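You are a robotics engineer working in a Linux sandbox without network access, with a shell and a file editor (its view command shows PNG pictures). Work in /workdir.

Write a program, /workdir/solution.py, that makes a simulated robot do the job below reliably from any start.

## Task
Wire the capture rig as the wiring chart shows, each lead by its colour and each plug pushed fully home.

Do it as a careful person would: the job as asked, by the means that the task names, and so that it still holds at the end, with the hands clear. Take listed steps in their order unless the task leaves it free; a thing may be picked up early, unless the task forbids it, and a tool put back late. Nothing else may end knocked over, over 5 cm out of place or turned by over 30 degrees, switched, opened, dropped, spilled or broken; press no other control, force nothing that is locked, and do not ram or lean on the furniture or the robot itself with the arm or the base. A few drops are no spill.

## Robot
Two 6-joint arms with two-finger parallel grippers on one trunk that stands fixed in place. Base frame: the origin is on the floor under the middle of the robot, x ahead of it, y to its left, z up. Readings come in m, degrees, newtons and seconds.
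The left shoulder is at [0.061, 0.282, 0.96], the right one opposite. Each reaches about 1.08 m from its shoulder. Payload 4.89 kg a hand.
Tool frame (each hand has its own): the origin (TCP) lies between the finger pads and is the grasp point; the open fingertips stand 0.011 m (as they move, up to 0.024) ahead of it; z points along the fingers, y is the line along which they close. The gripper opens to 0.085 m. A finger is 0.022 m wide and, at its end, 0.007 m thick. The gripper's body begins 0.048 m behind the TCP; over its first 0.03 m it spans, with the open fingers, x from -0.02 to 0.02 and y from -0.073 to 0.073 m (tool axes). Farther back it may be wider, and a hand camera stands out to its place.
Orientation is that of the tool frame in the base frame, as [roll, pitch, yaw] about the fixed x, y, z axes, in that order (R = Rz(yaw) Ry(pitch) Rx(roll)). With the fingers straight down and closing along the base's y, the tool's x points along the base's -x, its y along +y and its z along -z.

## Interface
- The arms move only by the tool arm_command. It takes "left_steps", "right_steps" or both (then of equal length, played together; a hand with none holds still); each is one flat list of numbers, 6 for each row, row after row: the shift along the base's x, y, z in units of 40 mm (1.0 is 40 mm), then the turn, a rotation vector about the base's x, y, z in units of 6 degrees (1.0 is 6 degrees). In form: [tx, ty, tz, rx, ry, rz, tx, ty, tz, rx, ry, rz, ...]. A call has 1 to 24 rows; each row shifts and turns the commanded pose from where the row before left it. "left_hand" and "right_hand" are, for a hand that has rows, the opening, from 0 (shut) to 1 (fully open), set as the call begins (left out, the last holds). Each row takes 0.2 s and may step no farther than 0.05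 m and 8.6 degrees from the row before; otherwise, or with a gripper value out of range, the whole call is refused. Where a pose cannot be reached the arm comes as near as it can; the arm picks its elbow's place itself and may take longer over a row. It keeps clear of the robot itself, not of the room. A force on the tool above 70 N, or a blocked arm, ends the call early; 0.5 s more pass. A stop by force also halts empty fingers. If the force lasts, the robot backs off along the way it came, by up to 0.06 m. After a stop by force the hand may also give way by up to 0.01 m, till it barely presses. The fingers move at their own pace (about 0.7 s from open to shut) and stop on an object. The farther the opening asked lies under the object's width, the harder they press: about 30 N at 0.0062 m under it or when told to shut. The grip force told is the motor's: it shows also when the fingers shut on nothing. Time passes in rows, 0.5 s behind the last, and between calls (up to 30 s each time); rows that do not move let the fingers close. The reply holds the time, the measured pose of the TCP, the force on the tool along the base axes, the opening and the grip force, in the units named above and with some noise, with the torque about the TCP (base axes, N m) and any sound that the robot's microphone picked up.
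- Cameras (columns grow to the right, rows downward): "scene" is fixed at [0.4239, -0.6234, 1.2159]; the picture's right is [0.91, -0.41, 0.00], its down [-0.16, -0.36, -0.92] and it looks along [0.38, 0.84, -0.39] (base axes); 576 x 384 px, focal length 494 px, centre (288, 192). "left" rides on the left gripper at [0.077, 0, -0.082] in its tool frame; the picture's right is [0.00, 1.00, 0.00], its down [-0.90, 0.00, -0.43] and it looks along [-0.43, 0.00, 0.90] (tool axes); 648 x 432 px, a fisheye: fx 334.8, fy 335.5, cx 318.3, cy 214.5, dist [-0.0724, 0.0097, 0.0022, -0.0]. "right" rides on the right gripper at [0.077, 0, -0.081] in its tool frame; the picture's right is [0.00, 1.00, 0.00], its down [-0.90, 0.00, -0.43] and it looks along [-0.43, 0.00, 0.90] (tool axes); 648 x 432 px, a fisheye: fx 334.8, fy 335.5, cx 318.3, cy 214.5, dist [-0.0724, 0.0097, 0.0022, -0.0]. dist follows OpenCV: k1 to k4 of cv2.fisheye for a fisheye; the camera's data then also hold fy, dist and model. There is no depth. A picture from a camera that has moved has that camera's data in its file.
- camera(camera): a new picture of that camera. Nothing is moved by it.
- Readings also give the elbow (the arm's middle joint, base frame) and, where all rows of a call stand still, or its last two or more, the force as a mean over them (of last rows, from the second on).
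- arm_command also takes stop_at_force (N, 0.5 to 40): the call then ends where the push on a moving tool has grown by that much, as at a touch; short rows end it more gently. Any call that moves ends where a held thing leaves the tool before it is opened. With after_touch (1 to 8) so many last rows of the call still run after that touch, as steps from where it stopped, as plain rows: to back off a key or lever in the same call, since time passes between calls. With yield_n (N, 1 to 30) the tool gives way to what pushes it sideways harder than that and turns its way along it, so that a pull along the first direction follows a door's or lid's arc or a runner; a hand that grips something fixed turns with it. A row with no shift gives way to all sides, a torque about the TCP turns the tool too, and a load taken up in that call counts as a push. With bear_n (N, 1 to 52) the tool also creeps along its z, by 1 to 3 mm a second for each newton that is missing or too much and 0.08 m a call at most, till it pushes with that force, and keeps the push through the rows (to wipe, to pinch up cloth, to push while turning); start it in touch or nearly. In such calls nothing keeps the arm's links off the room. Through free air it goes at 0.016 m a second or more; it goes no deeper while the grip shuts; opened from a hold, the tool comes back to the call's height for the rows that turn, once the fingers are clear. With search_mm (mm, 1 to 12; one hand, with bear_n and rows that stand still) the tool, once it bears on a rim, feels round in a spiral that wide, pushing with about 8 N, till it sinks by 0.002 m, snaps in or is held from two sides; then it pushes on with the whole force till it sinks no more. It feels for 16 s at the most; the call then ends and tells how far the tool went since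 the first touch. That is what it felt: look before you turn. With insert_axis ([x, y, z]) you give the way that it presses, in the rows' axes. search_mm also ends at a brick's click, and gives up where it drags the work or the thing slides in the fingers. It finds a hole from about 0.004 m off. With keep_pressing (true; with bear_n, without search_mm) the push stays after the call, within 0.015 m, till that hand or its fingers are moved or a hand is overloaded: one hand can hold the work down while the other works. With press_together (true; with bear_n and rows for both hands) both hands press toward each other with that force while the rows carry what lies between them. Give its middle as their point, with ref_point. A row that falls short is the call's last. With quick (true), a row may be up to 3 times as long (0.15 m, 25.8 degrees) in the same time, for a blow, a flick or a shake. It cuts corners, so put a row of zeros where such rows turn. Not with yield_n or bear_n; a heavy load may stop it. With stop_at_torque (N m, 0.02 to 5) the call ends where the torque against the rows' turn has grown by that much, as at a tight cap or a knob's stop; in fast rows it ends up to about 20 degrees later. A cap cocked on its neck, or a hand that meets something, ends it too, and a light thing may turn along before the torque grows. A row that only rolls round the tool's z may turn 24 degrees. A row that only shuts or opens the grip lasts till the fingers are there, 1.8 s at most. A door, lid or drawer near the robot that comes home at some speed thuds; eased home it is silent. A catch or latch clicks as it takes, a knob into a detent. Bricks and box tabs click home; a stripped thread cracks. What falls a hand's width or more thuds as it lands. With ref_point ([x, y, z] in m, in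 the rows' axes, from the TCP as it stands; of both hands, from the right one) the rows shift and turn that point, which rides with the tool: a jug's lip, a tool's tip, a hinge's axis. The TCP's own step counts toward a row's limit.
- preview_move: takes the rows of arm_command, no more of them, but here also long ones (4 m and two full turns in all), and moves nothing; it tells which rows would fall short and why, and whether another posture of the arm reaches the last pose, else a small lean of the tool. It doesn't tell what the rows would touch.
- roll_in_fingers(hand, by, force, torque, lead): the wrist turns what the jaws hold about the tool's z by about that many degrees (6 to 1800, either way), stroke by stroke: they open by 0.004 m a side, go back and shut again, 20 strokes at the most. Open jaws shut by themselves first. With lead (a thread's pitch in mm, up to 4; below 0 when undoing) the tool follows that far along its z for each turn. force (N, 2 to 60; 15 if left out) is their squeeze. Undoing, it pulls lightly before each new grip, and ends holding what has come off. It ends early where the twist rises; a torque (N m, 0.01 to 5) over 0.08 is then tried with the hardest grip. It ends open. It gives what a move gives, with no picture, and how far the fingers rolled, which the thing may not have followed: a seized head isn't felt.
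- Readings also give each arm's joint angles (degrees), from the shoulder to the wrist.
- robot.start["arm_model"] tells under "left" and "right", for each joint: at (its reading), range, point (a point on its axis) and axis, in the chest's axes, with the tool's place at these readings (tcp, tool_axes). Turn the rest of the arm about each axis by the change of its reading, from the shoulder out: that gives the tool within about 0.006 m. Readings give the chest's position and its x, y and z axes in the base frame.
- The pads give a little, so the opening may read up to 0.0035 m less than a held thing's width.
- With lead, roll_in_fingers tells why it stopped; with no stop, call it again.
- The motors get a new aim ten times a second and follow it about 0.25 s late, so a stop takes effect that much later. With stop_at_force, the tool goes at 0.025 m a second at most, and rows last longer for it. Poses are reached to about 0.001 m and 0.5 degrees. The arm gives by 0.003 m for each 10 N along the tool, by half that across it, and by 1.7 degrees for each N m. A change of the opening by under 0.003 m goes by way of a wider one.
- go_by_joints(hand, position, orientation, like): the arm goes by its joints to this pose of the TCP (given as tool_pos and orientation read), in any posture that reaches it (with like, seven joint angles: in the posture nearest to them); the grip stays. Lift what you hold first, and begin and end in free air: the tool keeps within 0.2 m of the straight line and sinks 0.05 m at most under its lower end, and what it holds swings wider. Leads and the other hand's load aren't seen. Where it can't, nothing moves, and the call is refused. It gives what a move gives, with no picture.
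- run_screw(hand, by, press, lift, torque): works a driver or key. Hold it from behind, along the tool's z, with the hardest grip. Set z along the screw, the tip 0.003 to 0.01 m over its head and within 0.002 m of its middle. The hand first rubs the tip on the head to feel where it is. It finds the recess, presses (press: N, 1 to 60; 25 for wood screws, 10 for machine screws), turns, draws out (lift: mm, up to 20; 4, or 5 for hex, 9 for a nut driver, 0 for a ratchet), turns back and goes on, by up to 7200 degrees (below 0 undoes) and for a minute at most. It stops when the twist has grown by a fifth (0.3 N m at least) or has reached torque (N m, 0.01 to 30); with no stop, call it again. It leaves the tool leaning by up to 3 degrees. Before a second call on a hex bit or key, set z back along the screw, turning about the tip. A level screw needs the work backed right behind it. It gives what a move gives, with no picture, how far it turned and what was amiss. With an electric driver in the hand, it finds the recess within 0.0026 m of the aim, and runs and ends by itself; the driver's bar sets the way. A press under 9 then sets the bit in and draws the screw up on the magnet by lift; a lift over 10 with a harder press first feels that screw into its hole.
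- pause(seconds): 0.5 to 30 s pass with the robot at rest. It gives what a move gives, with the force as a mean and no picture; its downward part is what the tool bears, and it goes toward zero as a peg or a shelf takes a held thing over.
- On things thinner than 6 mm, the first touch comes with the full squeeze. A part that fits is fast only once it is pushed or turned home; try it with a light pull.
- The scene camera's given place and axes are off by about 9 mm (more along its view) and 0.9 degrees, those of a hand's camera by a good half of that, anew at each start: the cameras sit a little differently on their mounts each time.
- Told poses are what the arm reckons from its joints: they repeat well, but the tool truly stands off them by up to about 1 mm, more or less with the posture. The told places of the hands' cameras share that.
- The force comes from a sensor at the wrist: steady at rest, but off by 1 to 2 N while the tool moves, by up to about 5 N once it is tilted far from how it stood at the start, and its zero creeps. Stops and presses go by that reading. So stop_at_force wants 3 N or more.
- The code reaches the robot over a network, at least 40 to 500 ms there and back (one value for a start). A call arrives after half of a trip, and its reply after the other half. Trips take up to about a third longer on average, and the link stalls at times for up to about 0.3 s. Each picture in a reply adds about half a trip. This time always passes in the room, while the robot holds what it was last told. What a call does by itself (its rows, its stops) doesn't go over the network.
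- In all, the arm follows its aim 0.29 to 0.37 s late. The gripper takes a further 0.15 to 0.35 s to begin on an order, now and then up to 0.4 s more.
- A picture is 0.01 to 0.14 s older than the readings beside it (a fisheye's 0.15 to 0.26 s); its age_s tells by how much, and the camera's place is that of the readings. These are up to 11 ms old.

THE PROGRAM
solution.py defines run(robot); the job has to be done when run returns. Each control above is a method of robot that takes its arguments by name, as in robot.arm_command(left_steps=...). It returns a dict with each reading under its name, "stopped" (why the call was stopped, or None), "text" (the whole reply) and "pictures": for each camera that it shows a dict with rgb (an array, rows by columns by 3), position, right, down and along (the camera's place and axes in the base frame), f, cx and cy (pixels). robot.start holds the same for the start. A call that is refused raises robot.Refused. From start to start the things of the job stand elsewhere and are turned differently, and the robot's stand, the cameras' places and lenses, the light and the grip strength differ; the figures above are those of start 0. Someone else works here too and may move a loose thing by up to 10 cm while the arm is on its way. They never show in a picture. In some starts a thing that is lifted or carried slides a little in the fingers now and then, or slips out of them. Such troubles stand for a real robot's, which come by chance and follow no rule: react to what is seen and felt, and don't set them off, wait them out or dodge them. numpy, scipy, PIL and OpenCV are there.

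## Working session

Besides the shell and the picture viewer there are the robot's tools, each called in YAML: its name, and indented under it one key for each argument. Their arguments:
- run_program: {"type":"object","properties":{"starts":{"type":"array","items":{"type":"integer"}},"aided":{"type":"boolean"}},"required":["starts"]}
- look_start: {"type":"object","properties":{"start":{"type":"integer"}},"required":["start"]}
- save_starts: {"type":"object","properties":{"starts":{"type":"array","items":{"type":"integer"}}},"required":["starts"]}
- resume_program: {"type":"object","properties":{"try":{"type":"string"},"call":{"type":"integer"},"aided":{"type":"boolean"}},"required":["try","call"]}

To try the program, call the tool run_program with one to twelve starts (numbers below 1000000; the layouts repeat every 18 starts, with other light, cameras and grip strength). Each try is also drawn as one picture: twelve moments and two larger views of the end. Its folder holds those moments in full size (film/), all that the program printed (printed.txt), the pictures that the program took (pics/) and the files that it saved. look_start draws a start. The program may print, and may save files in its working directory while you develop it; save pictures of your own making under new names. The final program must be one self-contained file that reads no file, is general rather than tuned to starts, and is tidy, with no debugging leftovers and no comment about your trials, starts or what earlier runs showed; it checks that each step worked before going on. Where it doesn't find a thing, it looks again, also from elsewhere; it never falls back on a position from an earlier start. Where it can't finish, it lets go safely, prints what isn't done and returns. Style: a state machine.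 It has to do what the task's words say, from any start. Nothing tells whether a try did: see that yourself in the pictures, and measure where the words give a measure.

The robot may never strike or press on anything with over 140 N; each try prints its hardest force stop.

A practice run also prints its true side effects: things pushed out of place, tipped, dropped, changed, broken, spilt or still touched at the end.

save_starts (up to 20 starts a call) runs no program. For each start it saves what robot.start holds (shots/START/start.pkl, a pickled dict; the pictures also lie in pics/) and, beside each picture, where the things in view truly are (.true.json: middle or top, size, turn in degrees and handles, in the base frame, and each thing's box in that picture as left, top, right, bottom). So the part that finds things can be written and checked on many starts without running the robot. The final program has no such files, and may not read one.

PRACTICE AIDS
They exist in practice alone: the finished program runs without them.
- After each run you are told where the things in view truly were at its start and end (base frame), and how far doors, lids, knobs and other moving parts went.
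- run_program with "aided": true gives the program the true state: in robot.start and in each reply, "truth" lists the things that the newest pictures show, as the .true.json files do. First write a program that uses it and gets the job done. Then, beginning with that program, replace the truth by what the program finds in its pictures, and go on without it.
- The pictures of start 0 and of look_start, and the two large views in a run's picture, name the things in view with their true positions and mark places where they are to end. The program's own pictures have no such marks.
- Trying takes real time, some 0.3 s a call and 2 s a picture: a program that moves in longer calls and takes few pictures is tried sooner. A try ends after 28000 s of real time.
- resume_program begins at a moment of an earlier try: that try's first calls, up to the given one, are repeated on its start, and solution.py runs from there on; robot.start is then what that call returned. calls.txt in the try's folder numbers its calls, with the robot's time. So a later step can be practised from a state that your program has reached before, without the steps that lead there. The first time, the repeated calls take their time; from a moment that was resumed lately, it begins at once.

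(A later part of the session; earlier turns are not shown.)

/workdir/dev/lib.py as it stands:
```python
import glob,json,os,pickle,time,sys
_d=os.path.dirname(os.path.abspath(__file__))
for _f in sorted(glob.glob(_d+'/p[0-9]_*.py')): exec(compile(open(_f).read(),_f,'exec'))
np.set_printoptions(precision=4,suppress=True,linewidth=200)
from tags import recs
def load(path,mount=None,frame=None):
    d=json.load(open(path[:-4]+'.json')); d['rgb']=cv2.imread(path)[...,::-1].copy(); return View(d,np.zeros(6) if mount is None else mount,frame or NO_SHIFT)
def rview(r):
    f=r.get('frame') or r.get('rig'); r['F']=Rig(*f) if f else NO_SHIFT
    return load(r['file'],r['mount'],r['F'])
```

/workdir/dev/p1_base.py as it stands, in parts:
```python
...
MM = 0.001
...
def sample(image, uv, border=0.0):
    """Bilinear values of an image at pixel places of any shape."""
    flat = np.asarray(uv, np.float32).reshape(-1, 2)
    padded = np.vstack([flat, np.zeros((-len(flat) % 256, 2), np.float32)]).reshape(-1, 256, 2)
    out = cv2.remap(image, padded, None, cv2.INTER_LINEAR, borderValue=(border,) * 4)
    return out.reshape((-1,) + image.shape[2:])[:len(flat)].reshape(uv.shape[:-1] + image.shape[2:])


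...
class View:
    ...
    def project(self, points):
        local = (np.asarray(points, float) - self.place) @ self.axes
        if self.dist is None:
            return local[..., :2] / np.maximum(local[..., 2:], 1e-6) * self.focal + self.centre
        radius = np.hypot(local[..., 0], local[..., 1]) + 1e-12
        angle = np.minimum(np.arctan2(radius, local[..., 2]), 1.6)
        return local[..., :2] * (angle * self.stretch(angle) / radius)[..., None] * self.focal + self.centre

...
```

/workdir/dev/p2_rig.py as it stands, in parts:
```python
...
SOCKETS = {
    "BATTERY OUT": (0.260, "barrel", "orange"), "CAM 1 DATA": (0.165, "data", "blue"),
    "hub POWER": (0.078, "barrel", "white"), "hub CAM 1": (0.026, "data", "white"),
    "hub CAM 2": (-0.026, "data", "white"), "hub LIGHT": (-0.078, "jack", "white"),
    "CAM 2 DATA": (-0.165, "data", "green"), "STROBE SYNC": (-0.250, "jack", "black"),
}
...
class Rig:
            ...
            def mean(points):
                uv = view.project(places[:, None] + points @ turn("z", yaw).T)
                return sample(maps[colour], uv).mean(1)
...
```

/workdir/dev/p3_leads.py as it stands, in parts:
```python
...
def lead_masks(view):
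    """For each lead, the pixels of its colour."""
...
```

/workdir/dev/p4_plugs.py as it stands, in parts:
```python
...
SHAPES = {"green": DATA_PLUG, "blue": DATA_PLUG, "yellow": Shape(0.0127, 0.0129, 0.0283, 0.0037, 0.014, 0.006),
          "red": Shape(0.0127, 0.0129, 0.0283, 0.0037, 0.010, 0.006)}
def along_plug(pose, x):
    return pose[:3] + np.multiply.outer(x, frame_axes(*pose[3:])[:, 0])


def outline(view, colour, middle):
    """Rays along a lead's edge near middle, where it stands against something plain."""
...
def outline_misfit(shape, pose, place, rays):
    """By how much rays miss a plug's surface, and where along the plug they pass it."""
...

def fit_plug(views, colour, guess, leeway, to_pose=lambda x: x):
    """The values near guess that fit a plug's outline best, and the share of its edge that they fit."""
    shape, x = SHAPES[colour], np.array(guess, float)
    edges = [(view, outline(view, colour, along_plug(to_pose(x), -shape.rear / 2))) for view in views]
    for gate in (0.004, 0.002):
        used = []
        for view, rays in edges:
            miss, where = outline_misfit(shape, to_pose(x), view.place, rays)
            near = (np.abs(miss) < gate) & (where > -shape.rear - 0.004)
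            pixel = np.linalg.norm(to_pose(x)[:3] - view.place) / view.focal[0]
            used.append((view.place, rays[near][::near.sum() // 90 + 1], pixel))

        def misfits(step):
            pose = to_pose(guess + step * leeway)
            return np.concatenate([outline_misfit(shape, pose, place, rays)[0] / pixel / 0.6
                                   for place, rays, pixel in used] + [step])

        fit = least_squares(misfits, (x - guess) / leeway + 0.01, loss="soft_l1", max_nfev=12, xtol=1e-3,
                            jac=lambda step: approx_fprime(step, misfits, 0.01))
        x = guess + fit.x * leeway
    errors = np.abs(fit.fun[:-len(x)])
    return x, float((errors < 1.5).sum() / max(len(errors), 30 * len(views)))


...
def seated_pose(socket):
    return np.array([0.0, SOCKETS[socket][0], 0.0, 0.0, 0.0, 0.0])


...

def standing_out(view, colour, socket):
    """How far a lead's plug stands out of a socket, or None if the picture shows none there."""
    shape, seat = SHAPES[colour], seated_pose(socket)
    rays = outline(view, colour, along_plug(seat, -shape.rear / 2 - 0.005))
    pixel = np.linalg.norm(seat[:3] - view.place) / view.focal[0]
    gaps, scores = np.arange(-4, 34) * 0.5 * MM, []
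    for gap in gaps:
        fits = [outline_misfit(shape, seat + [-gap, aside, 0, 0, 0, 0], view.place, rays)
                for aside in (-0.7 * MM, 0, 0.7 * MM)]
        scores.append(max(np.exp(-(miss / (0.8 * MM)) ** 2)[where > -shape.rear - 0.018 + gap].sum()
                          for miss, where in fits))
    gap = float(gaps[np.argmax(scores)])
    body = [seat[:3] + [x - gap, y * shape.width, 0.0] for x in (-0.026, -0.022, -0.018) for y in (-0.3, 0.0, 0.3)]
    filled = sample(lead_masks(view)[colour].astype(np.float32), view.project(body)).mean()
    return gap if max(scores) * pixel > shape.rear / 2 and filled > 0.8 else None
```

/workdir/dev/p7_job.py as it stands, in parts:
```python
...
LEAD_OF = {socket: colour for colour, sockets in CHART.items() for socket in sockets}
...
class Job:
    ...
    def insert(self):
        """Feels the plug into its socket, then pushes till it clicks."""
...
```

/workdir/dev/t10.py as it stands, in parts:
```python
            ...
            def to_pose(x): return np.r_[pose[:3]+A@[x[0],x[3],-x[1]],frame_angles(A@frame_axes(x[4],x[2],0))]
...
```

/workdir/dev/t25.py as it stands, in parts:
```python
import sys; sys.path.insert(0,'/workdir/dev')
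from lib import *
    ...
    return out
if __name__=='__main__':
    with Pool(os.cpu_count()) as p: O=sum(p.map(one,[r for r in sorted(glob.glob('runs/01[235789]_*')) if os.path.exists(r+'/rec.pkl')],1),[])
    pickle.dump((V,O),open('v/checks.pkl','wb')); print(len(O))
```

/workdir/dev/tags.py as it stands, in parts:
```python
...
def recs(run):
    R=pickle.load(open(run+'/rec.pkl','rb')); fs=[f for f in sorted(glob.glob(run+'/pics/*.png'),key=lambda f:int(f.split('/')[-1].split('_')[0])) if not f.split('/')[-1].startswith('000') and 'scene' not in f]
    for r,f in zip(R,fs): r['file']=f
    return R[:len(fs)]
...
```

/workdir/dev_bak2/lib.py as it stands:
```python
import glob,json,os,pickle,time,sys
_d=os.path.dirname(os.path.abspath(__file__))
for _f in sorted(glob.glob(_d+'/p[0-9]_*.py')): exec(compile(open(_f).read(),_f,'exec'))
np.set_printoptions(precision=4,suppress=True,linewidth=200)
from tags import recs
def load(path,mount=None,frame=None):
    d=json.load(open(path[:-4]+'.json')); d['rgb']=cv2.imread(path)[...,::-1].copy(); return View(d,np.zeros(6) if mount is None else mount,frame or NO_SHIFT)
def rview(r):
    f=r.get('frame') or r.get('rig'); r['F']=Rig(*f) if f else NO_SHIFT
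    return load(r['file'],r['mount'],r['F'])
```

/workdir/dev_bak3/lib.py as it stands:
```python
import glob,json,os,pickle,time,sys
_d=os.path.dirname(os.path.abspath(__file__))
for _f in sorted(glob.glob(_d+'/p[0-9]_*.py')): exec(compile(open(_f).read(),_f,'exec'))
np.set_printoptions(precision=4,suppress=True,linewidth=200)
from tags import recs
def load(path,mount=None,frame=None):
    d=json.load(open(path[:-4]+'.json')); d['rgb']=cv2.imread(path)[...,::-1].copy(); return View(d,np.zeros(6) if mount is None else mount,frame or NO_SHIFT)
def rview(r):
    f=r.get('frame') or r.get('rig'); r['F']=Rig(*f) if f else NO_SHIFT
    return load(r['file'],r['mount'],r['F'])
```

```bash
cd /workdir && cat > dev/t26.py <<'E'
import pickle,numpy as np,collections
V,O=pickle.load(open('v/checks.pkl','rb')); gaps=np.arange(-6,16)*.5
sets={'old':[j for j,(a,y) in enumerate(V) if y==0],'all':list(range(len(V))),'y3':[j for j,(a,y) in enumerate(V) if abs(y)<=3],
 'few':[j for j,(a,y) in enumerate(V) if (y==0 or a==0) and abs(y)<=3],'yawonly':[j for j,(a,y) in enumerate(V) if a==0],'coarse':[j for j,(a,y) in enumerate(V) if y in(-3,0,3)]}
for n,J in sets.items():
    g=np.array([gaps[S[:,J].max(1).argmax()] for *_,S in O]); print(n,len(J),sorted(collections.Counter(g.tolist()).items()))
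    for kind in ('BATTERY OUT','hub POWER','STROBE SYNC','hub LIGHT','CAM'):
        k=np.array([kind in o[2] for o in O]); gg=g[k&(g<2)]; print('    ',kind,round(gg.mean(),2),round(gg.std(),2),end='')
    print()
for run,f,s,S in O:
    a=gaps[S[:,sets['old']].max(1).argmax()]; i,j=np.unravel_index(S.argmax(),S.shape); b=gaps[i]; c=gaps[S[:,sets['few']].max(1).argmax()]
    if max(a,b,c)>=1.0: print(run[5:],f,s,'old',a,round(S[:,sets['old']].max(),2),'few',c,'all',b,V[j],round(S.max(),2))
E
python3 dev/t26.py
```

```text
old 3 [(-3.0, 10), (-2.0, 2), (-1.5, 11), (-1.0, 177), (-0.5, 534), (0.0, 366), (0.5, 82), (1.0, 7), (1.5, 1), (2.0, 1), (2.5, 3), (4.5, 1), (5.0, 1), (5.5, 4), (7.5, 3)]
     BATTERY OUT -0.6 0.57     hub POWER -0.69 0.64     STROBE SYNC -0.23 0.48     hub LIGHT -0.6 0.31     CAM -0.21 0.38
all 21 [(-3.0, 10), (-2.0, 1), (-1.5, 14), (-1.0, 177), (-0.5, 515), (0.0, 372), (0.5, 92), (1.0, 9), (1.5, 3), (2.0, 1), (2.5, 2), (3.0, 1), (5.0, 1), (5.5, 2), (7.5, 3)]
     BATTERY OUT -0.57 0.62     hub POWER -0.68 0.65     STROBE SYNC -0.15 0.52     hub LIGHT -0.61 0.31     CAM -0.21 0.39
y3 15 [(-3.0, 10), (-2.0, 1), (-1.5, 14), (-1.0, 177), (-0.5, 516), (0.0, 371), (0.5, 92), (1.0, 9), (1.5, 3), (2.0, 1), (2.5, 2), (3.0, 1), (5.0, 1), (5.5, 2), (7.5, 3)]
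     BATTERY OUT -0.57 0.61     hub POWER -0.68 0.65     STROBE SYNC -0.15 0.52     hub LIGHT -0.61 0.31     CAM -0.21 0.39
few 7 [(-3.0, 10), (-2.0, 1), (-1.5, 11), (-1.0, 175), (-0.5, 533), (0.0, 366), (0.5, 83), (1.0, 9), (1.5, 1), (2.5, 4), (3.0, 1), (3.5, 1), (5.0, 2), (5.5, 2), (6.0, 1), (7.5, 3)]
     BATTERY OUT -0.57 0.57     hub POWER -0.69 0.63     STROBE SYNC -0.21 0.51     hub LIGHT -0.61 0.31     CAM -0.21 0.38
yawonly 7 [(-3.0, 10), (-2.0, 1), (-1.5, 10), (-1.0, 165), (-0.5, 501), (0.0, 362), (0.5, 109), (1.0, 18), (1.5, 12), (2.0, 4), (2.5, 1), (3.0, 1), (3.5, 1), (5.0, 2), (5.5, 2), (6.0, 1), (7.5, 3)]
     BATTERY OUT -0.34 0.75     hub POWER -0.68 0.65     STROBE SYNC -0.07 0.61     hub LIGHT -0.6 0.31     CAM -0.2 0.4
coarse 9 [(-3.0, 10), (-2.0, 2), (-1.5, 11), (-1.0, 176), (-0.5, 534), (0.0, 364), (0.5, 83), (1.0, 8), (1.5, 2), (2.5, 4), (3.0, 2), (3.5, 1), (5.0, 1), (5.5, 2), (7.5, 3)]
     BATTERY OUT -0.58 0.6     hub POWER -0.7 0.63     STROBE SYNC -0.22 0.5     hub LIGHT -0.6 0.31     CAM -0.21 0.38
012_start31 354_left.png BATTERY OUT old 0.0 1.0 few 0.0 all 3.0 (-0.7, -3) 1.21
012_start31 356_left.png BATTERY OUT old -0.5 0.9 few 5.0 all 0.5 (-0.7, -3) 1.28
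012_start31 394_left.png BATTERY OUT old 0.0 0.97 few 6.0 all 1.5 (-0.7, -3) 1.24
012_start31 396_left.png BATTERY OUT old -0.5 0.99 few 3.5 all -0.5 (-0.7, -3) 1.45
012_start31 439_left.png hub POWER old 2.5 0.99 few 2.5 all 1.5 (-0.7, 1.5) 1.0
012_start31 443_left.png hub POWER old 1.5 1.53 few 1.0 all 1.0 (-0.7, -3) 1.72
012_start40 575_left.png BATTERY OUT old 0.0 1.15 few 3.0 all 0.0 (-0.7, -1.5) 1.49
012_start46 355_right.png STROBE SYNC old -0.5 1.46 few 1.0 all -0.5 (-0.7, -1.5) 1.59
012_start51 285_right.png STROBE SYNC old 1.0 1.55 few 1.5 all 1.5 (0, -1.5) 1.65
012_start51 349_right.png STROBE SYNC old 1.0 1.45 few 1.0 all 1.0 (-0.7, -1.5) 1.8
013_start25 242_left.png hub CAM 1 old 1.0 2.85 few 1.0 all 1.0 (0, 0) 2.85
013_start49 226_right.png hub CAM 2 old 5.0 2.47 few 5.0 all 5.0 (0, 1.5) 2.74
013_start49 228_right.png hub CAM 2 old 5.5 1.64 few 5.5 all 5.5 (0, 3) 2.4
013_start49 230_right.png hub CAM 2 old 5.5 1.98 few 5.5 all 5.5 (-0.7, 0) 1.98
015_start74 507_left.png BATTERY OUT old 2.5 1.61 few 2.5 all 2.0 (0.7, 1.5) 1.74
015_start74 509_left.png BATTERY OUT old 2.5 1.57 few 2.5 all 2.5 (0.7, 0) 1.57
015_start74 511_left.png BATTERY OUT old 2.0 1.43 few 2.5 all 2.5 (0, 1.5) 1.67
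015_start80 310_left.png hub CAM 1 old 7.5 1.59 few 7.5 all 7.5 (0, -3) 1.83
015_start80 312_left.png hub CAM 1 old 7.5 0.95 few 7.5 all 7.5 (0, -4.5) 1.7
015_start80 314_left.png hub CAM 1 old 7.5 1.84 few 7.5 all 7.5 (0, 0) 1.84
017_start1023 327_right.png STROBE SYNC old 0.5 1.66 few 0.5 all 1.0 (-0.7, -1.5) 1.67
018_start2018 288_right.png STROBE SYNC old 0.0 1.58 few 1.0 all 1.0 (0, -1.5) 1.69
018_start2021 347_right.png STROBE SYNC old 1.0 1.43 few 1.0 all 0.0 (-0.7, -1.5) 1.76
018_start300021 335_left.png CAM 1 DATA old 1.0 1.62 few 1.0 all 1.0 (0.7, 1.5) 1.79
018_start300021 340_left.png CAM 1 DATA old 1.0 1.4 few 1.0 all 1.0 (0, 1.5) 1.62
019_start4032 285_right.png STROBE SYNC old 0.5 1.61 few 0.5 all 1.0 (-0.7, -1.5) 1.79
019_start4036 453_right.png STROBE SYNC old 1.0 1.58 few 1.0 all 1.0 (-0.7, -1.5) 1.78
019_start4045 773_left.png BATTERY OUT old 5.5 0.63 few 0.0 all 0.0 (0, 3) 1.78
019_start4045 775_left.png BATTERY OUT old 5.5 0.56 few -0.5 all -0.5 (0, 3) 1.61
019_start4045 777_left.png BATTERY OUT old 4.5 0.54 few -0.5 all 0.0 (0.7, 4.5) 1.64
```

```bash
cd /workdir && grep -n "to_pose" dev/p*.py | wc -l; grep -n "fit_plug(" dev/p*.py; python3 - <<'E'
def edit(p, pairs):
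    s=open(p).read()
    for a,b in pairs:
        assert s.count(a)==1,(p,a,s.count(a))
        s=s.replace(a,b)
    open(p,'w').write(s)
s=open('dev/p4_plugs.py').read()
old=s[s.index('def standing_out('):]
new='''def standing_out(view, colour, socket):
    """How far a lead's plug stands out of a socket, or None if the picture shows none there.

    The plug may sit a little askew, as its cable pulls it.
    """
    shape, seat = SHAPES[colour], seated_pose(socket)
    rays = outline(view, colour, along_plug(seat, -shape.rear / 2 - 0.005))

    def match(gap, aside, yaw):
        miss, where = outline_misfit(shape, seat + [-gap, aside, 0, yaw, 0, 0], view.place, rays)
        return np.exp(-(miss / (0.8 * MM)) ** 2)[where > -shape.rear - 0.018 + gap].sum()

    best = np.array([7.5 * MM, 0.0, 0.0])
    for count, steps in ((6, [1.5 * MM, 1.2 * MM, 3.0]), (3, [0.5 * MM, 0.6 * MM, 1.5]), (2, [0.5 * MM, 0.3 * MM, 1.0])):
        grid = best + np.mgrid[-count:count + 1, -1:2, -1:2].reshape(3, -1).T * steps
        scores = [match(*trial) for trial in grid]
        best = grid[np.argmax(scores)]
    gap, pixel = float(best[0]), np.linalg.norm(seat[:3] - view.place) / view.focal[0]
    body = [seat[:3] + [x - gap, y * shape.width, 0.0] for x in (-0.026, -0.022, -0.018) for y in (-0.3, 0.0, 0.3)]
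    filled = sample(lead_masks(view)[colour].astype(np.float32), view.project(body)).mean()
    return gap if max(scores) * pixel > shape.rear / 2 and filled > 0.8 else None
'''
edit('dev/p4_plugs.py',[(old,new),
('def fit_plug(views, colour, guess, leeway, to_pose=lambda x: x):\n    """The values near guess that fit a plug\'s outline best, and the share of its edge that they fit."""',
 'def fit_plug(views, colour, guess, leeway):\n    """The pose near guess that fits a plug\'s outline best, and the share of its edge that it fits."""'),
('along_plug(to_pose(x), -shape.rear / 2)','along_plug(x, -shape.rear / 2)'),
('outline_misfit(shape, to_pose(x), view.place, rays)','outline_misfit(shape, x, view.place, rays)'),
('np.linalg.norm(to_pose(x)[:3] - view.place)','np.linalg.norm(x[:3] - view.place)'),
('pose = to_pose(guess + step * leeway)','pose = guess + step * leeway'),
])
E
cat > dev/t27.py <<'E'
import sys; sys.path.insert(0,'/workdir/dev')
from lib import *
from multiprocessing import Pool
src=open('dev/p4_plugs.py').read(); src=src[src.index('def standing_out('):].replace('def standing_out','def so2').replace("return gap if max","return best,max(scores)*pixel/shape.rear,filled,gap if max"); exec(src)
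def one(run):
    out=[]
    for r in recs(run):
        if not r['tag'].startswith('check') or 'frame' not in r: continue
        v=rview(r)
        d={s:np.linalg.norm(v.project(along_plug(seated_pose(s),-0.025))-v.centre) for s in SOCKETS}; s=min(d,key=d.get)
        if d[s]>25: continue
        out.append((run,os.path.basename(r['file']),s,so2(v,LEAD_OF[s],s)))
    return out
if __name__=='__main__':
    with Pool(2) as p: O=sum(p.map(one,[r for r in sorted(glob.glob('runs/01[235789]_*')) if os.path.exists(r+'/rec.pkl')],1),[])
    pickle.dump(O,open('v/checks2.pkl','wb')); print(len(O))
    print(sorted(Counter(round(o[3][3]*1000,1) if o[3][3] is not None else 99 for o in O).items()))
    print('score pct',np.percentile([o[3][1] for o in O if o[3][3] is not None],[0,1,5,50]))
    for run,f,s,(b,sc,fi,g) in O:
        if g is None or g>0.0009 or g<-0.0016: print(run[5:],f,s,b*[1000,1000,1],round(sc,2),round(fi,2),g is None)
E
time OMP_NUM_THREADS=1 OPENBLAS_NUM_THREADS=1 python3 dev/t27.py
```

```text
5
dev/p4_plugs.py:80:def fit_plug(views, colour, guess, leeway, to_pose=lambda x: x):
dev/p4_plugs.py:133:        pose, share = fit_plug(views, colour, guess, np.array([0.003, 0.003, 0.003, 8, 10, 4]))
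dev/p7_job.py:325:            plug, share = fit_plug([arm.look()], self.colour, self.plug, np.array([0.003, 0.003, 0.0001, 6, 0.3, 1]))
1203
[(-3.0, 1), (-2.0, 1), (-1.5, 13), (-1.0, 175), (-0.5, 513), (0.0, 383), (0.5, 92), (1.0, 5), (1.5, 1), (2.0, 4), (5.0, 1), (5.5, 2), (9.5, 2), (10.0, 1), (99, 9)]
score pct [0.6542 1.4534 1.6458 1.9162]
012_start31 439_left.png hub POWER [ 2.  -1.2  0. ] 1.14 1.0 False
012_start31 441_left.png hub POWER [-3.  -1.5  3. ] 0.65 1.0 False
012_start31 443_left.png hub POWER [ 1.  -0.3 -2.5] 1.72 1.0 False
012_start31 516_left.png hub POWER [-4.  -2.1 -5.5] 0.0 0.0 True
012_start31 518_left.png hub POWER [-4.  -2.1 -5.5] 0.0 0.0 True
012_start31 520_left.png hub POWER [-4.  -2.1 -5.5] 0.0 0.0 True
012_start40 567_left.png hub POWER [-4.  -2.1 -5.5] 0.0 0.0 True
012_start40 569_left.png hub POWER [-4.  -2.1 -5.5] 0.0 0.0 True
012_start40 571_left.png hub POWER [-4.  -2.1 -5.5] 0.0 0.0 True
012_start40 631_left.png BATTERY OUT [-4.  -2.1 -5.5] 0.0 0.0 True
012_start40 634_left.png BATTERY OUT [-4.  -2.1 -5.5] 0.0 0.0 True
012_start40 636_left.png BATTERY OUT [-4.  -2.1 -5.5] 0.0 0.0 True
012_start41 331_left.png CAM 1 DATA [1.  0.6 1.5] 1.65 1.0 False
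012_start51 285_right.png STROBE SYNC [ 1.5 -1.2 -3. ] 1.66 1.0 False
012_start51 349_right.png STROBE SYNC [ 1.  -0.6 -1.5] 1.78 1.0 False
013_start25 242_left.png hub CAM 1 [1. 0. 0.] 2.85 1.0 False
013_start49 226_right.png hub CAM 2 [ 5.  -0.3  1. ] 2.7 1.0 False
013_start49 228_right.png hub CAM 2 [5.5 0.3 3. ] 2.41 1.0 False
013_start49 230_right.png hub CAM 2 [ 5.5 -0.9 -1. ] 2.13 1.0 False
015_start74 507_left.png BATTERY OUT [2.  0.6 1.5] 1.79 1.0 False
015_start74 509_left.png BATTERY OUT [2.  0.3 0. ] 1.73 1.0 False
015_start74 511_left.png BATTERY OUT [2.  1.2 3. ] 1.68 1.0 False
015_start80 310_left.png hub CAM 1 [ 9.5  0.3 -1.5] 2.58 1.0 False
015_start80 312_left.png hub CAM 1 [10.   0.  -4.5] 2.45 1.0 False
015_start80 314_left.png hub CAM 1 [9.5 0.  0. ] 2.5 1.0 False
017_start1021 361_left.png BATTERY OUT [-2.   1.2  3. ] 1.63 1.0 False
018_start300021 335_left.png CAM 1 DATA [1.  0.6 1.5] 1.77 1.0 False
real	5m14.715s
user	9m36.582s
sys	0m4.478s
```

```bash
cd /workdir && ls dev && wc -l dev/p[0-9]_*.py && cat dev/build.sh && awk 'length>120 {print FILENAME": "FNR": "length}' dev/p[0-9]_*.py
```

```text
build.sh
debug.py
draw.py
exp1.py
exp2.py
exp3.py
exp_search.py
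expbase.py
geo.py
landed.py
lib.py
mkresume.py
mont.py
ms.py
mv.py
old_arm.py
p1_base.py
p2_rig.py
p3_leads.py
p4_plugs.py
p5_arm.py
p6_grasps.py
p7_job.py
resume.py
sc.py
sl.sh
stress.py
t1.py
t10.py
t11.py
t12.py
t13.py
t14.py
t15.py
t16.py
t17.py
t18.py
t19.py
t2.py
t20.py
t21.py
t22.py
t23.py
t24.py
t25.py
t26.py
t27.py
t3.py
t4.py
t5.py
t6.py
t7.py
t8.py
t9.py
tags.py
tri0.py
until.py
  125 dev/p1_base.py
  164 dev/p2_rig.py
  131 dev/p3_leads.py
  169 dev/p4_plugs.py
  126 dev/p5_arm.py
  298 dev/p6_grasps.py
  461 dev/p7_job.py
 1474 total
#!/bin/bash
cd /workdir/dev; cat p[0-9]_*.py "$@" > ../solution.py; python3 -m py_compile ../solution.py && wc -l ../solution.py
dev/p4_plugs.py: 162: 121
```

```bash
cd /workdir && cat dev/p7_job.py
```

```text
# ---------------------------------------------------------------------------------------------
# The job
# ---------------------------------------------------------------------------------------------

# Where along the rail each lead is laid before it is plugged in, and where one may wait.
LANES = {"yellow": -0.30, "green": -0.09, "red": 0.30, "blue": 0.09}
SPARE_LANE, LANE_HALF_WIDTH, OVERREACH = -0.47, 0.085, 0.09
AS_FOUND = np.inf
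SPRING_OUT = 1.2    # a plug lands this much farther from its lead's other socket than the hand lays it
LEAD_OF = {socket: colour for colour, sockets in CHART.items() for socket in sockets}
HOME_WITHIN = 1.2 * MM
MOST_SETBACKS, MOST_INSPECTIONS, MOST_SECONDS = 30, 4, 3600


class State(Enum):
    SURVEY = auto()
    CHOOSE = auto()
    FIND = auto()
    PLAN_CABLE = auto()
    TAKE_CABLE = auto()
    LAY = auto()
    DRAG = auto()
    PLAN_PLUG = auto()
    TAKE_PLUG = auto()
    CARRY = auto()
    INSERT = auto()
    PUT_BACK = auto()
    CHECK = auto()
    RECOVER = auto()
    INSPECT = auto()
    FINISH = auto()
    DONE = auto()


def calibrate_arm(arm):
    """Finds the rig and calibrates an arm's camera on its sockets. Tells whether that worked."""
    for outward, distance in ((0.08, 0.33), (0.0, 0.38), (0.15, 0.36), (0.04, 0.28)):
        arm.go(gaze_pose([0.85, outward * arm.side, 0.79], 0.0, 30.0, distance), gap=FULL_OPENING, rest=2)
        views = [arm.look()]
        rig, score = find_rig(views[0])
        spots = [spot_sockets(views[0], rig, 0.02)]
        if score < 0.45 or len(spots[0]) < 2:
            continue
        mount, rig, _ = calibrate(views, spots, rig, np.zeros(6))
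        for y, yaw, tilt in ((0.05, -35, 25), (0.05, 0, 5), (0.08, 25, 25), (0.19, 0, 30)):
            arm.go(gaze_pose(rig.to_base([-0.01, y * arm.side, 0.0]), yaw * arm.side, tilt, 0.22), rest=2)
            views.append(arm.look())
            views[-1].set_mount(mount)
            spots.append(spot_sockets(views[-1], rig, 0.02))
            mount, rig, _ = calibrate(views, spots, rig, mount)
        spots = [spot_sockets(view, rig, 0.003) for view in views]
        mount, rig, misfit = calibrate(views, spots, rig, mount)
        if misfit < 0.7 and sum(map(len, spots)) >= 16:
            arm.mount, arm.frame = mount, rig
            return True
    return False


def middle_of(points):
    return float(np.percentile(points[:, 1], [3, 97]).mean())


def lies_under(points, others):
    """Whether a lead passes under another wherever the two cross."""
    if not len(points) or not len(others):
        return False
    distance, nearest = cKDTree(others[:, :2]).query(points[:, :2])
    over = (points[:, 2] - others[nearest, 2])[distance < 0.006]
    return len(over) > 1 and np.percentile(over, 90) < -0.002


def next_move(known, laid):
    """The lead and lane that begin the cheapest way to sort the leads, or None once they are sorted.

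    A move costs more if the lead has to be drawn out from under another, or put down on one.
    """
    lanes = [SPARE_LANE, *LANES.values()]
    covers = {(one, other) for one in LANES for other in LANES if lies_under(known[other], known[one])}
    blocks = {(colour, lane) for colour in LANES for lane in lanes
              if np.sum(np.abs(known[colour][:, 1] - lane) < LANE_HALF_WIDTH) > 8}
    found_at = {colour: middle_of(points) if len(points) else LANES[colour] for colour, points in known.items()}
    queue, seen = [(0, (), tuple(laid[colour] for colour in LANES))], set()
    while True:
        cost, moves, state = heapq.heappop(queue)
        places = dict(zip(LANES, state))
        if places == LANES:
            return moves[0] if moves else None
        if state in seen:
            continue
        seen.add(state)
        for colour, place in places.items():
            lying = [other for other in LANES if other != colour and places[other] == AS_FOUND]
            covered = place == AS_FOUND and any((other, colour) in covers for other in lying)
            start = found_at[colour] if place == AS_FOUND else place
            for lane in lanes:
                if lane not in state and (start * lane > 0 or min(abs(start), abs(lane)) <= OVERREACH):
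                    price = 1 + 4 * covered + 6 * any((other, lane) in blocks for other in lying)
                    then = tuple({**places, colour: lane}.values())
                    heapq.heappush(queue, (cost + price, moves + ((colour, lane),), then))


class Job:
    """The state machine. Each state is the method of its name, which returns the next state."""

    def __init__(self, robot):
        readings = dict(robot.start)
        self.left, self.right = (Arm(robot, hand, readings) for hand in HANDS)
        self.arm = self.right
        self.known = {colour: np.zeros((0, 4)) for colour in CHART}
        self.laid = {colour: AS_FOUND for colour in LANES}
        self.seated, self.due, self.inspections, self.inspected_at = set(), [], 0, None
        self.setbacks, self.refused, self.dragged, self.pushed_again = Counter(), Counter(), Counter(), Counter()
        self.missed, self.lanes_tried = ({colour: [] for colour in CHART} for _ in range(2))
        self.colour = self.lane = self.scan = self.plugs = self.hold = self.drag_to = None
        self.plug = self.socket = self.in_hand = None

    def use(self, side):
        """Makes the arm on that side the working one, with the other out of its way."""
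        arm = self.left if side > 0 else self.right
        if arm is not self.arm:
            self.arm.park()
            self.arm = arm
        return arm

    def open_sockets(self, colour):
        return [socket for socket in CHART[colour] if socket not in self.seated]

    def anchor(self):
        """The socket that holds one end of the lead in work, or None."""
        return next((socket for socket in CHART[self.colour] if socket in self.seated), None)

    def take_scan(self, middle):
        """Looks at the table around middle from three places and updates what is known of the leads."""
        arm, views = self.use(middle + 0.03 * self.arm.side), []
        for x, outward, z in SCAN_PLACES[self.setbacks[self.colour] % 2]:
            tilt = np.degrees(np.arctan2(-x, z - TABLE)) - 38.5
            pose = np.array([x, middle + outward * arm.side, z, 0.0, tilt, 0.0])
            arm.go(arm.leaning(pose[:3] - tool_axes(pose) @ CAMERA_IN_TOOL, 0.0, tilt), gap=FULL_OPENING, rest=2)
            views.append(arm.look())
        self.scan = Scan(middle, views, {colour: lead_points(views, colour) for colour in CHART})
        for colour, new in self.scan.leads.items():
            old = self.known[colour]
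            self.known[colour] = np.vstack([old[np.abs(old[:, 1] - middle) > SCAN_SPAN],
                                            new[np.abs(new[:, 1] - middle) <= SCAN_SPAN]])

    def expect_at(self, lane):
        self.known[self.colour] = np.array([[x, lane + aside, TABLE, CABLE_RADIUS]
                                            for x in np.linspace(-0.3, -0.1, 11) for aside in (-0.055, 0.055)])

    def free_lane(self, near, span, legs):
        """The lane within span of near where legs (offsets from it) keep farthest from other leads."""
        others = np.vstack([points for colour, points in self.known.items() if colour != self.colour])
        taken = np.r_[others[(others[:, 0] > -0.18) & (others[:, 0] < -0.04), 1], TABLE_LEFT + 0.02, BENCH_RIGHT,
                      [SOCKETS[socket][0] for socket in self.seated], self.lanes_tried[self.colour][-3:]]
        lanes = near + np.linspace(-span, span, 33)
        clearance = np.abs(np.add.outer(lanes, legs)[..., None] - taken).min((1, 2))
        return float(lanes[np.argmax(np.minimum(clearance, 0.06) - 0.1 * np.abs(lanes - near))])

    def setback(self, what, place=None):
        print(f"{self.colour} lead: {what}")
        self.setbacks[self.colour] += 1
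        if place is not None:
            self.missed[self.colour].append(place)
        return State.RECOVER

    def hopeless(self, colour):
        """Whether a lead's plugs have failed too often as it lies."""
        return len(self.missed[colour]) >= 3 or self.refused[colour] >= 2

    def holds(self, width):
        return width - 0.0028 < self.arm.gap < width + 0.002

    def let_go(self):
        """Lets go of whatever is in the fingers and takes the hand clear."""
        if self.arm.gap < RELEASE_GAP - 0.004:
            self.arm.set_gap(RELEASE_GAP)
        self.arm.rise()

    # -- States ---------------------------------------------------------------------------------

    def survey(self):
        """Calibrates both hands on the rig and takes a first look at the leads."""
        for side in (1, -1):
            if not calibrate_arm(self.use(side)):
                print("The rig's sockets could not be made out.")
                return State.FINISH
            self.take_scan(0.2 * side)
        return State.CHOOSE

    def choose(self):
        """Picks the lead to work on: one to be sorted into a lane first, else one to be plugged in."""
        to_do = [colour for colour in CHART if self.open_sockets(colour) and self.setbacks[colour] < MOST_SETBACKS]
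        if not to_do or self.arm.readings["clock"] > MOST_SECONDS:
            return State.INSPECT
        move = next_move(self.known, self.laid)
        if move and self.setbacks[move[0]] >= 5:
            self.laid, move = dict(LANES), None
        self.colour, self.lane = move or (min(to_do, key=lambda colour: self.setbacks[colour] // 6), None)
        return State.FIND

    def find(self):
        """Looks for the lead where it was seen last, then over the rest of the table."""
        known = self.known[self.colour]
        for middle in ([middle_of(known)] if len(known) else []) + [0.0, 0.3, -0.35]:
            for _ in range(2):
                self.take_scan(float(np.clip(middle, -0.45, 0.38)))
                points = self.scan.leads[self.colour]
                if len(points) < 60:
                    break
                middle = middle_of(points)
                if abs(middle - self.scan.middle) < 0.11:
                    plugs = self.scan.plugs(self.colour)
                    self.plugs = [plug for plug in plugs if not any(at_socket(plug, socket) for socket in SOCKETS)]
                    self.due = [socket for socket in self.open_sockets(self.colour)
                                if any(at_socket(plug, socket) for plug in plugs)]
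                    return State.CHECK if self.due else State.PLAN_PLUG if self.lane is None else State.PLAN_CABLE
        self.setbacks[self.colour] += 3
        return self.setback("not found")

    def plan_cable(self):
        """Picks a grip on the cable from which to lay the lead, or at least to draw it clear."""
        colour, anchor, side = self.colour, self.anchor(), (-1) ** self.dragged[self.colour]
        path, lengths = cable_path(self.scan.leads[colour][:, :3], colour, self.plugs, anchor)
        if anchor:
            where = Where.CROSSWISE if self.refused[colour] >= 2 else Where.BY_PLUG
        elif self.laid == LANES and self.dragged[colour] < 2 and way_to_plugs(path, lengths)[0] > 0.07:
            where = Where.ON_LEG
            if np.diff(np.interp([0.15, CABLE_LENGTH - 0.15], lengths, path[:, 1]))[0] * side > 0:
                path, lengths = path[::-1], CABLE_LENGTH - lengths[::-1]
        else:
            where = Where.MIDDLE
        place = path[np.argmin(np.abs(lengths - where.value))]
        far_out = abs(self.lane) > OVERREACH and place[1] * np.sign(self.lane) > -0.16
        arm = self.use(self.lane if far_out else place[1])
        self.lane = arm.side * max(arm.side * self.lane, -OVERREACH)
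        self.hold = cable_hold(arm, self.scan, colour, path, lengths, where, self.missed[colour])
        if self.hold is None:
            self.dragged[colour] += 1
            return self.setback("no place to take its cable")
        x, y = self.hold.pose[:2]
        if where is Where.ON_LEG:
            self.drag_to = (min(x, -0.14), y + 0.08 * side, 0.10)
        elif anchor and self.scan.covers(path[lengths < self.hold.long]):
            self.drag_to = (x - 0.11, y, TABLE + 0.04)
        else:
            self.drag_to = (-0.12, y + np.copysign(0.10, self.lane - y), 0.025)
        return State.TAKE_CABLE

    def take_cable(self):
        """Looks at the cable once more from close by and pinches it."""
        arm, hold = self.arm, self.hold
        arm.go(shifted(hold.pose, UP * 0.11), shifted(hold.pose, UP * HOVER), gap=CABLE_GAP, rest=2)
        shift = cable_shift(arm.look(), self.colour, hold)
        if shift is None:
            return self.setback("its cable is no longer where it was")
        pose = shifted(hold.pose, shift)
        if arm.go(shifted(pose, UP * 0.025), pose, step=0.0025, stop_at_force=GENTLE):
            if arm.pose[2] > pose[2] + 0.005:
                return self.setback("the fingers met something over its cable", pose)
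            arm.go(shifted(arm.pose, UP * 1.2 * MM))
        arm.set_gap(0.0)
        if not self.holds(2 * CABLE_RADIUS):
            return self.setback("the fingers missed its cable", pose)
        return State.LAY if hold.liftable else State.DRAG

    def lay(self):
        """Lifts the lead till it hangs and lays it down in its lane."""
        arm, hold = self.arm, self.hold
        guard = {"stop_at_force": SNAGGED} if self.seated else {}
        top = hold.long + (0.07 if self.anchor() else 0.10)
        lift, arc = lifting_path(arm, hold, arm.pose, top), laying_path(arm, hold, self.lane)
        across = carrying_path(arm, hold, lift[-1], self.lane, top)
        stopped = (arm.go(*lift, step=0.02, rest=3, **guard)
                   or arm.go(*across, step=0.015, turn_step=5, rest=4, **guard)
                   or arm.go(*arc[:-1], step=0.012, **guard))
        lost = stopped or not self.holds(2 * CABLE_RADIUS)
        if stopped and self.holds(2 * CABLE_RADIUS):
            down = dragging_path(arm, hold, (-0.14, arm.pose[1], 0.0), self.anchor())[-1]
            arm.go(down, step=0.005, stop_at_force=SNAGGED)
        self.expect_at(arm.pose[1] + hold.offset[1])
        if self.laid != LANES:
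            self.laid[self.colour] = AS_FOUND if lost else self.lane
        if lost:
            return self.setback("its cable was held up or slipped out of the fingers", hold.pose)
        arm.go(arc[-1], step=0.005, stop_at_force=GENTLE)
        self.missed[self.colour], self.refused[self.colour] = [], 0
        self.dragged[self.colour] = 0
        return State.RECOVER

    def drag(self):
        """Draws the cable aside."""
        self.arm.go(*dragging_path(self.arm, self.hold, self.drag_to, self.anchor()), step=0.005, stop_at_force=SNAGGED)
        self.dragged[self.colour] += 1
        return self.setback("it lay awkwardly and was drawn aside")

    def plan_plug(self):
        """Picks a plug and its socket, or has the lead laid anew if no plug can be taken."""
        colour, sockets, anchor = self.colour, self.open_sockets(self.colour), self.anchor()
        if anchor and len(self.plugs) == 2 and self.setbacks[colour] % 2 == 0:
            self.due.append(anchor)
            return self.setback("both of its plugs seem to lie loose")
        arm = self.use(LANES[colour])
        choice = next_plug(arm, self.scan, colour, self.plugs, sockets, self.missed[colour])
        if choice and (anchor or lie_apart(self.plugs) or self.setbacks[colour] > 5) and not self.hopeless(colour):
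            self.plug, self.socket = choice
            return State.TAKE_PLUG
        self.setback("no plug lies ready to be taken; laying it anew")
        if anchor:
            root = SOCKETS[anchor][0]
            near = root + np.copysign(0.09, SOCKETS[sockets[0]][0] - root)
            self.lanes_tried[colour].append(self.free_lane(near, 0.18, (0.0,)))
            self.lane = root + (self.lanes_tried[colour][-1] - root) / SPRING_OUT
        else:
            self.lane = self.free_lane(LANES[colour], 0.05, (-0.05, 0.05))
        return State.PLAN_CABLE

    def take_plug(self):
        """Looks at the plug once more from close by and grips its body."""
        arm, shape = self.arm, SHAPES[self.colour]
        pose = plug_grip(arm, self.plug)
        arm.go(shifted(pose, UP * 0.11), shifted(pose, UP * HOVER), gap=shape.width + PLUG_SLACK, rest=2)
        if not at_socket(self.plug, self.socket):
            plug, share = fit_plug([arm.look()], self.colour, self.plug, np.array([0.003, 0.003, 0.0001, 6, 0.3, 1]))
            pose = plug_grip(arm, plug)
            if share < 0.5 or pose is None:
                return self.setback("its plug is no longer where it was", self.plug)
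            self.plug = plug
        if arm.go(shifted(pose, UP * 0.025), pose, step=0.003, stop_at_force=GENTLE):
            if arm.pose[2] > pose[2] + 0.004:
                return self.setback("the fingers met something over its plug", self.plug)
            arm.go(shifted(arm.pose, UP * MM))
        arm.set_gap(0.0)
        if not self.holds(shape.width):
            return self.setback("the fingers missed its plug", self.plug)
        self.in_hand = PlugInHand.taken(self.colour, self.plug, arm.pose)
        return State.INSERT if at_socket(self.plug, self.socket) else State.CARRY

    def carry(self):
        """Brings the plug, level, to just before its socket."""
        arm, at = self.arm, lambda depth: self.in_hand.pose_at(self.socket, depth)
        lifted = arm.pose
        lifted[0], lifted[2] = min(lifted[0], -0.08), CARRY_Z
        stopped = arm.go(lifted, shifted(at(-0.045), UP * 0.035), at(-0.025), at(-0.010),
                         step=0.012, turn_step=5, stop_at_force=SNAGGED)
        if not self.holds(SHAPES[self.colour].width):
            return self.setback("its plug slipped out of the fingers")
        if stopped:
            self.setback("its plug was held up on the way", self.plug)
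            return State.PUT_BACK
        arm.settle(at(-0.010))
        return State.INSERT

    def insert(self):
        """Feels the plug into its socket, then pushes till it clicks."""
        arm, shape = self.arm, SHAPES[self.colour]

        def push(force):
            ahead = shape.tip + 0.004 + force * 0.5 * MM - self.in_hand.depth(arm.pose)
            arm.go(shifted(arm.pose, [max(ahead, 0.004), 0.0, 0.0]), step=0.002, stop_at_force=force)

        arm.heard = ""
        push(GENTLE)
        if self.in_hand.depth(arm.pose) < 0.004:
            push(PROBING)
        if self.in_hand.depth(arm.pose) < 0.004:
            arm.play([STILL] * 3, bear_n=FIRM, search_mm=5, insert_axis=arm.frame.axes[:, 0].tolist(),
                     ref_point=(arm.frame.axes @ tool_axes(arm.pose) @ self.in_hand.tip).tolist())
        for force in (FIRM, HARD):
            if "snap" not in arm.heard and self.in_hand.depth(arm.pose) > 0.003:
                push(force)
        if not self.holds(shape.width):
            return self.setback("its plug slipped out of the fingers")
        if "snap" in arm.heard:
            self.seated.add(self.socket)
        elif self.in_hand.depth(arm.pose) < shape.tip - 0.003 or self.pushed_again[self.socket] >= 2:
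            self.refused[self.colour] += 1
            self.setback(f"its plug would not go into {self.socket}")
            return State.PUT_BACK
        self.let_go()
        self.due.insert(0, self.socket)
        return State.CHECK

    def put_back(self):
        """Draws the held plug away from the rig and sets it down on the table."""
        arm, plug = self.arm, self.plug
        self.pushed_again[self.socket] = 0
        if at_socket(plug, self.socket):
            plug = np.array([-0.09, plug[1], TABLE + SHAPES[self.colour].lying, 0.0, 0.0, 0.0])
        down, back = plug_grip(arm, plug), arm.pose
        back[0] = min(back[0], -0.075)
        arm.go(back, step=0.005, stop_at_force=FIRM)
        arm.go(*[np.r_[pose[:2], CARRY_Z, pose[3:]] for pose in (back, down)], step=0.012, stop_at_force=SNAGGED)
        arm.go(np.r_[arm.pose[:2], down[2], arm.pose[3:]], step=0.004, stop_at_force=GENTLE)
        return State.RECOVER

    def check(self):
        """Looks whether the plug in the next socket due is fully home. One that never clicked needs two views."""
        self.socket = self.due.pop(0)
        self.colour, seat = LEAD_OF[self.socket], seated_pose(self.socket)
        arm, gaps, needed = self.use(seat[1]), [], 1 if self.socket in self.seated else 2
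        for yaw in (0.0, -25.0, 25.0):
            arm.go(gaze_pose(along_plug(seat, -0.025), yaw * arm.side, 6.0, 0.21), rest=2)
            gaps += [gap for gap in [standing_out(arm.look(), self.colour, self.socket)] if gap is not None]
            if len(gaps) >= needed and max(gaps) < HOME_WITHIN / 2:
                break
        if len(gaps) >= needed and np.median(gaps) < HOME_WITHIN:
            self.seated.add(self.socket)
            self.missed[self.colour], self.refused[self.colour] = [], 0
            return State.CHECK if self.due else State.CHOOSE
        self.seated.discard(self.socket)
        self.setback(f"no plug is fully home in {self.socket}")
        if gaps and self.setbacks[self.colour] < MOST_SETBACKS:
            self.plug = shifted(seat, [-np.median(gaps), 0.0, 0.0])
            self.pushed_again[self.socket] += 1
            return State.TAKE_PLUG
        return State.RECOVER

    def recover(self):
        """Frees the hand before anything else is begun."""
        self.let_go()
        return State.CHECK if self.due else State.CHOOSE

    def inspect(self):
        """Has all sockets looked at, till a whole round finds nothing to mend."""
        mended = sum(self.setbacks.values())
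        if not self.seated or self.inspections == MOST_INSPECTIONS or mended == self.inspected_at:
            return State.FINISH
        self.inspections, self.inspected_at = self.inspections + 1, mended
        self.due = [socket for socket in SOCKETS if socket in self.seated][::int(self.arm.side)]
        return State.CHECK

    def finish(self):
        """Tells what is left undone and takes the hands clear."""
        for socket, colour in LEAD_OF.items():
            if socket not in self.seated:
                print(f"Not done: the {colour} lead is not plugged into {socket}.")
        if len(self.seated) == len(SOCKETS):
            print("All eight plugs are home.")
        self.let_go()
        self.arm.park()
        return State.DONE

    def after_error(self, state, error):
        """Where to go on when a state ends in a refused call or in a picture that makes no sense."""
        print(f"{state.name} broke off: {error}")
        if state is State.FINISH:
            return State.DONE
        if state in (State.SURVEY, State.CHOOSE, State.RECOVER):
            return State.FINISH
        return self.setback("trying again")


def run(robot):
    job, state = Job(robot), State.SURVEY
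    while state is not State.DONE:
        try:
            state = getattr(job, state.name.lower())()
        except (robot.Refused, cv2.error, ValueError, IndexError, TypeError) as error:
            state = job.after_error(state, error)
```

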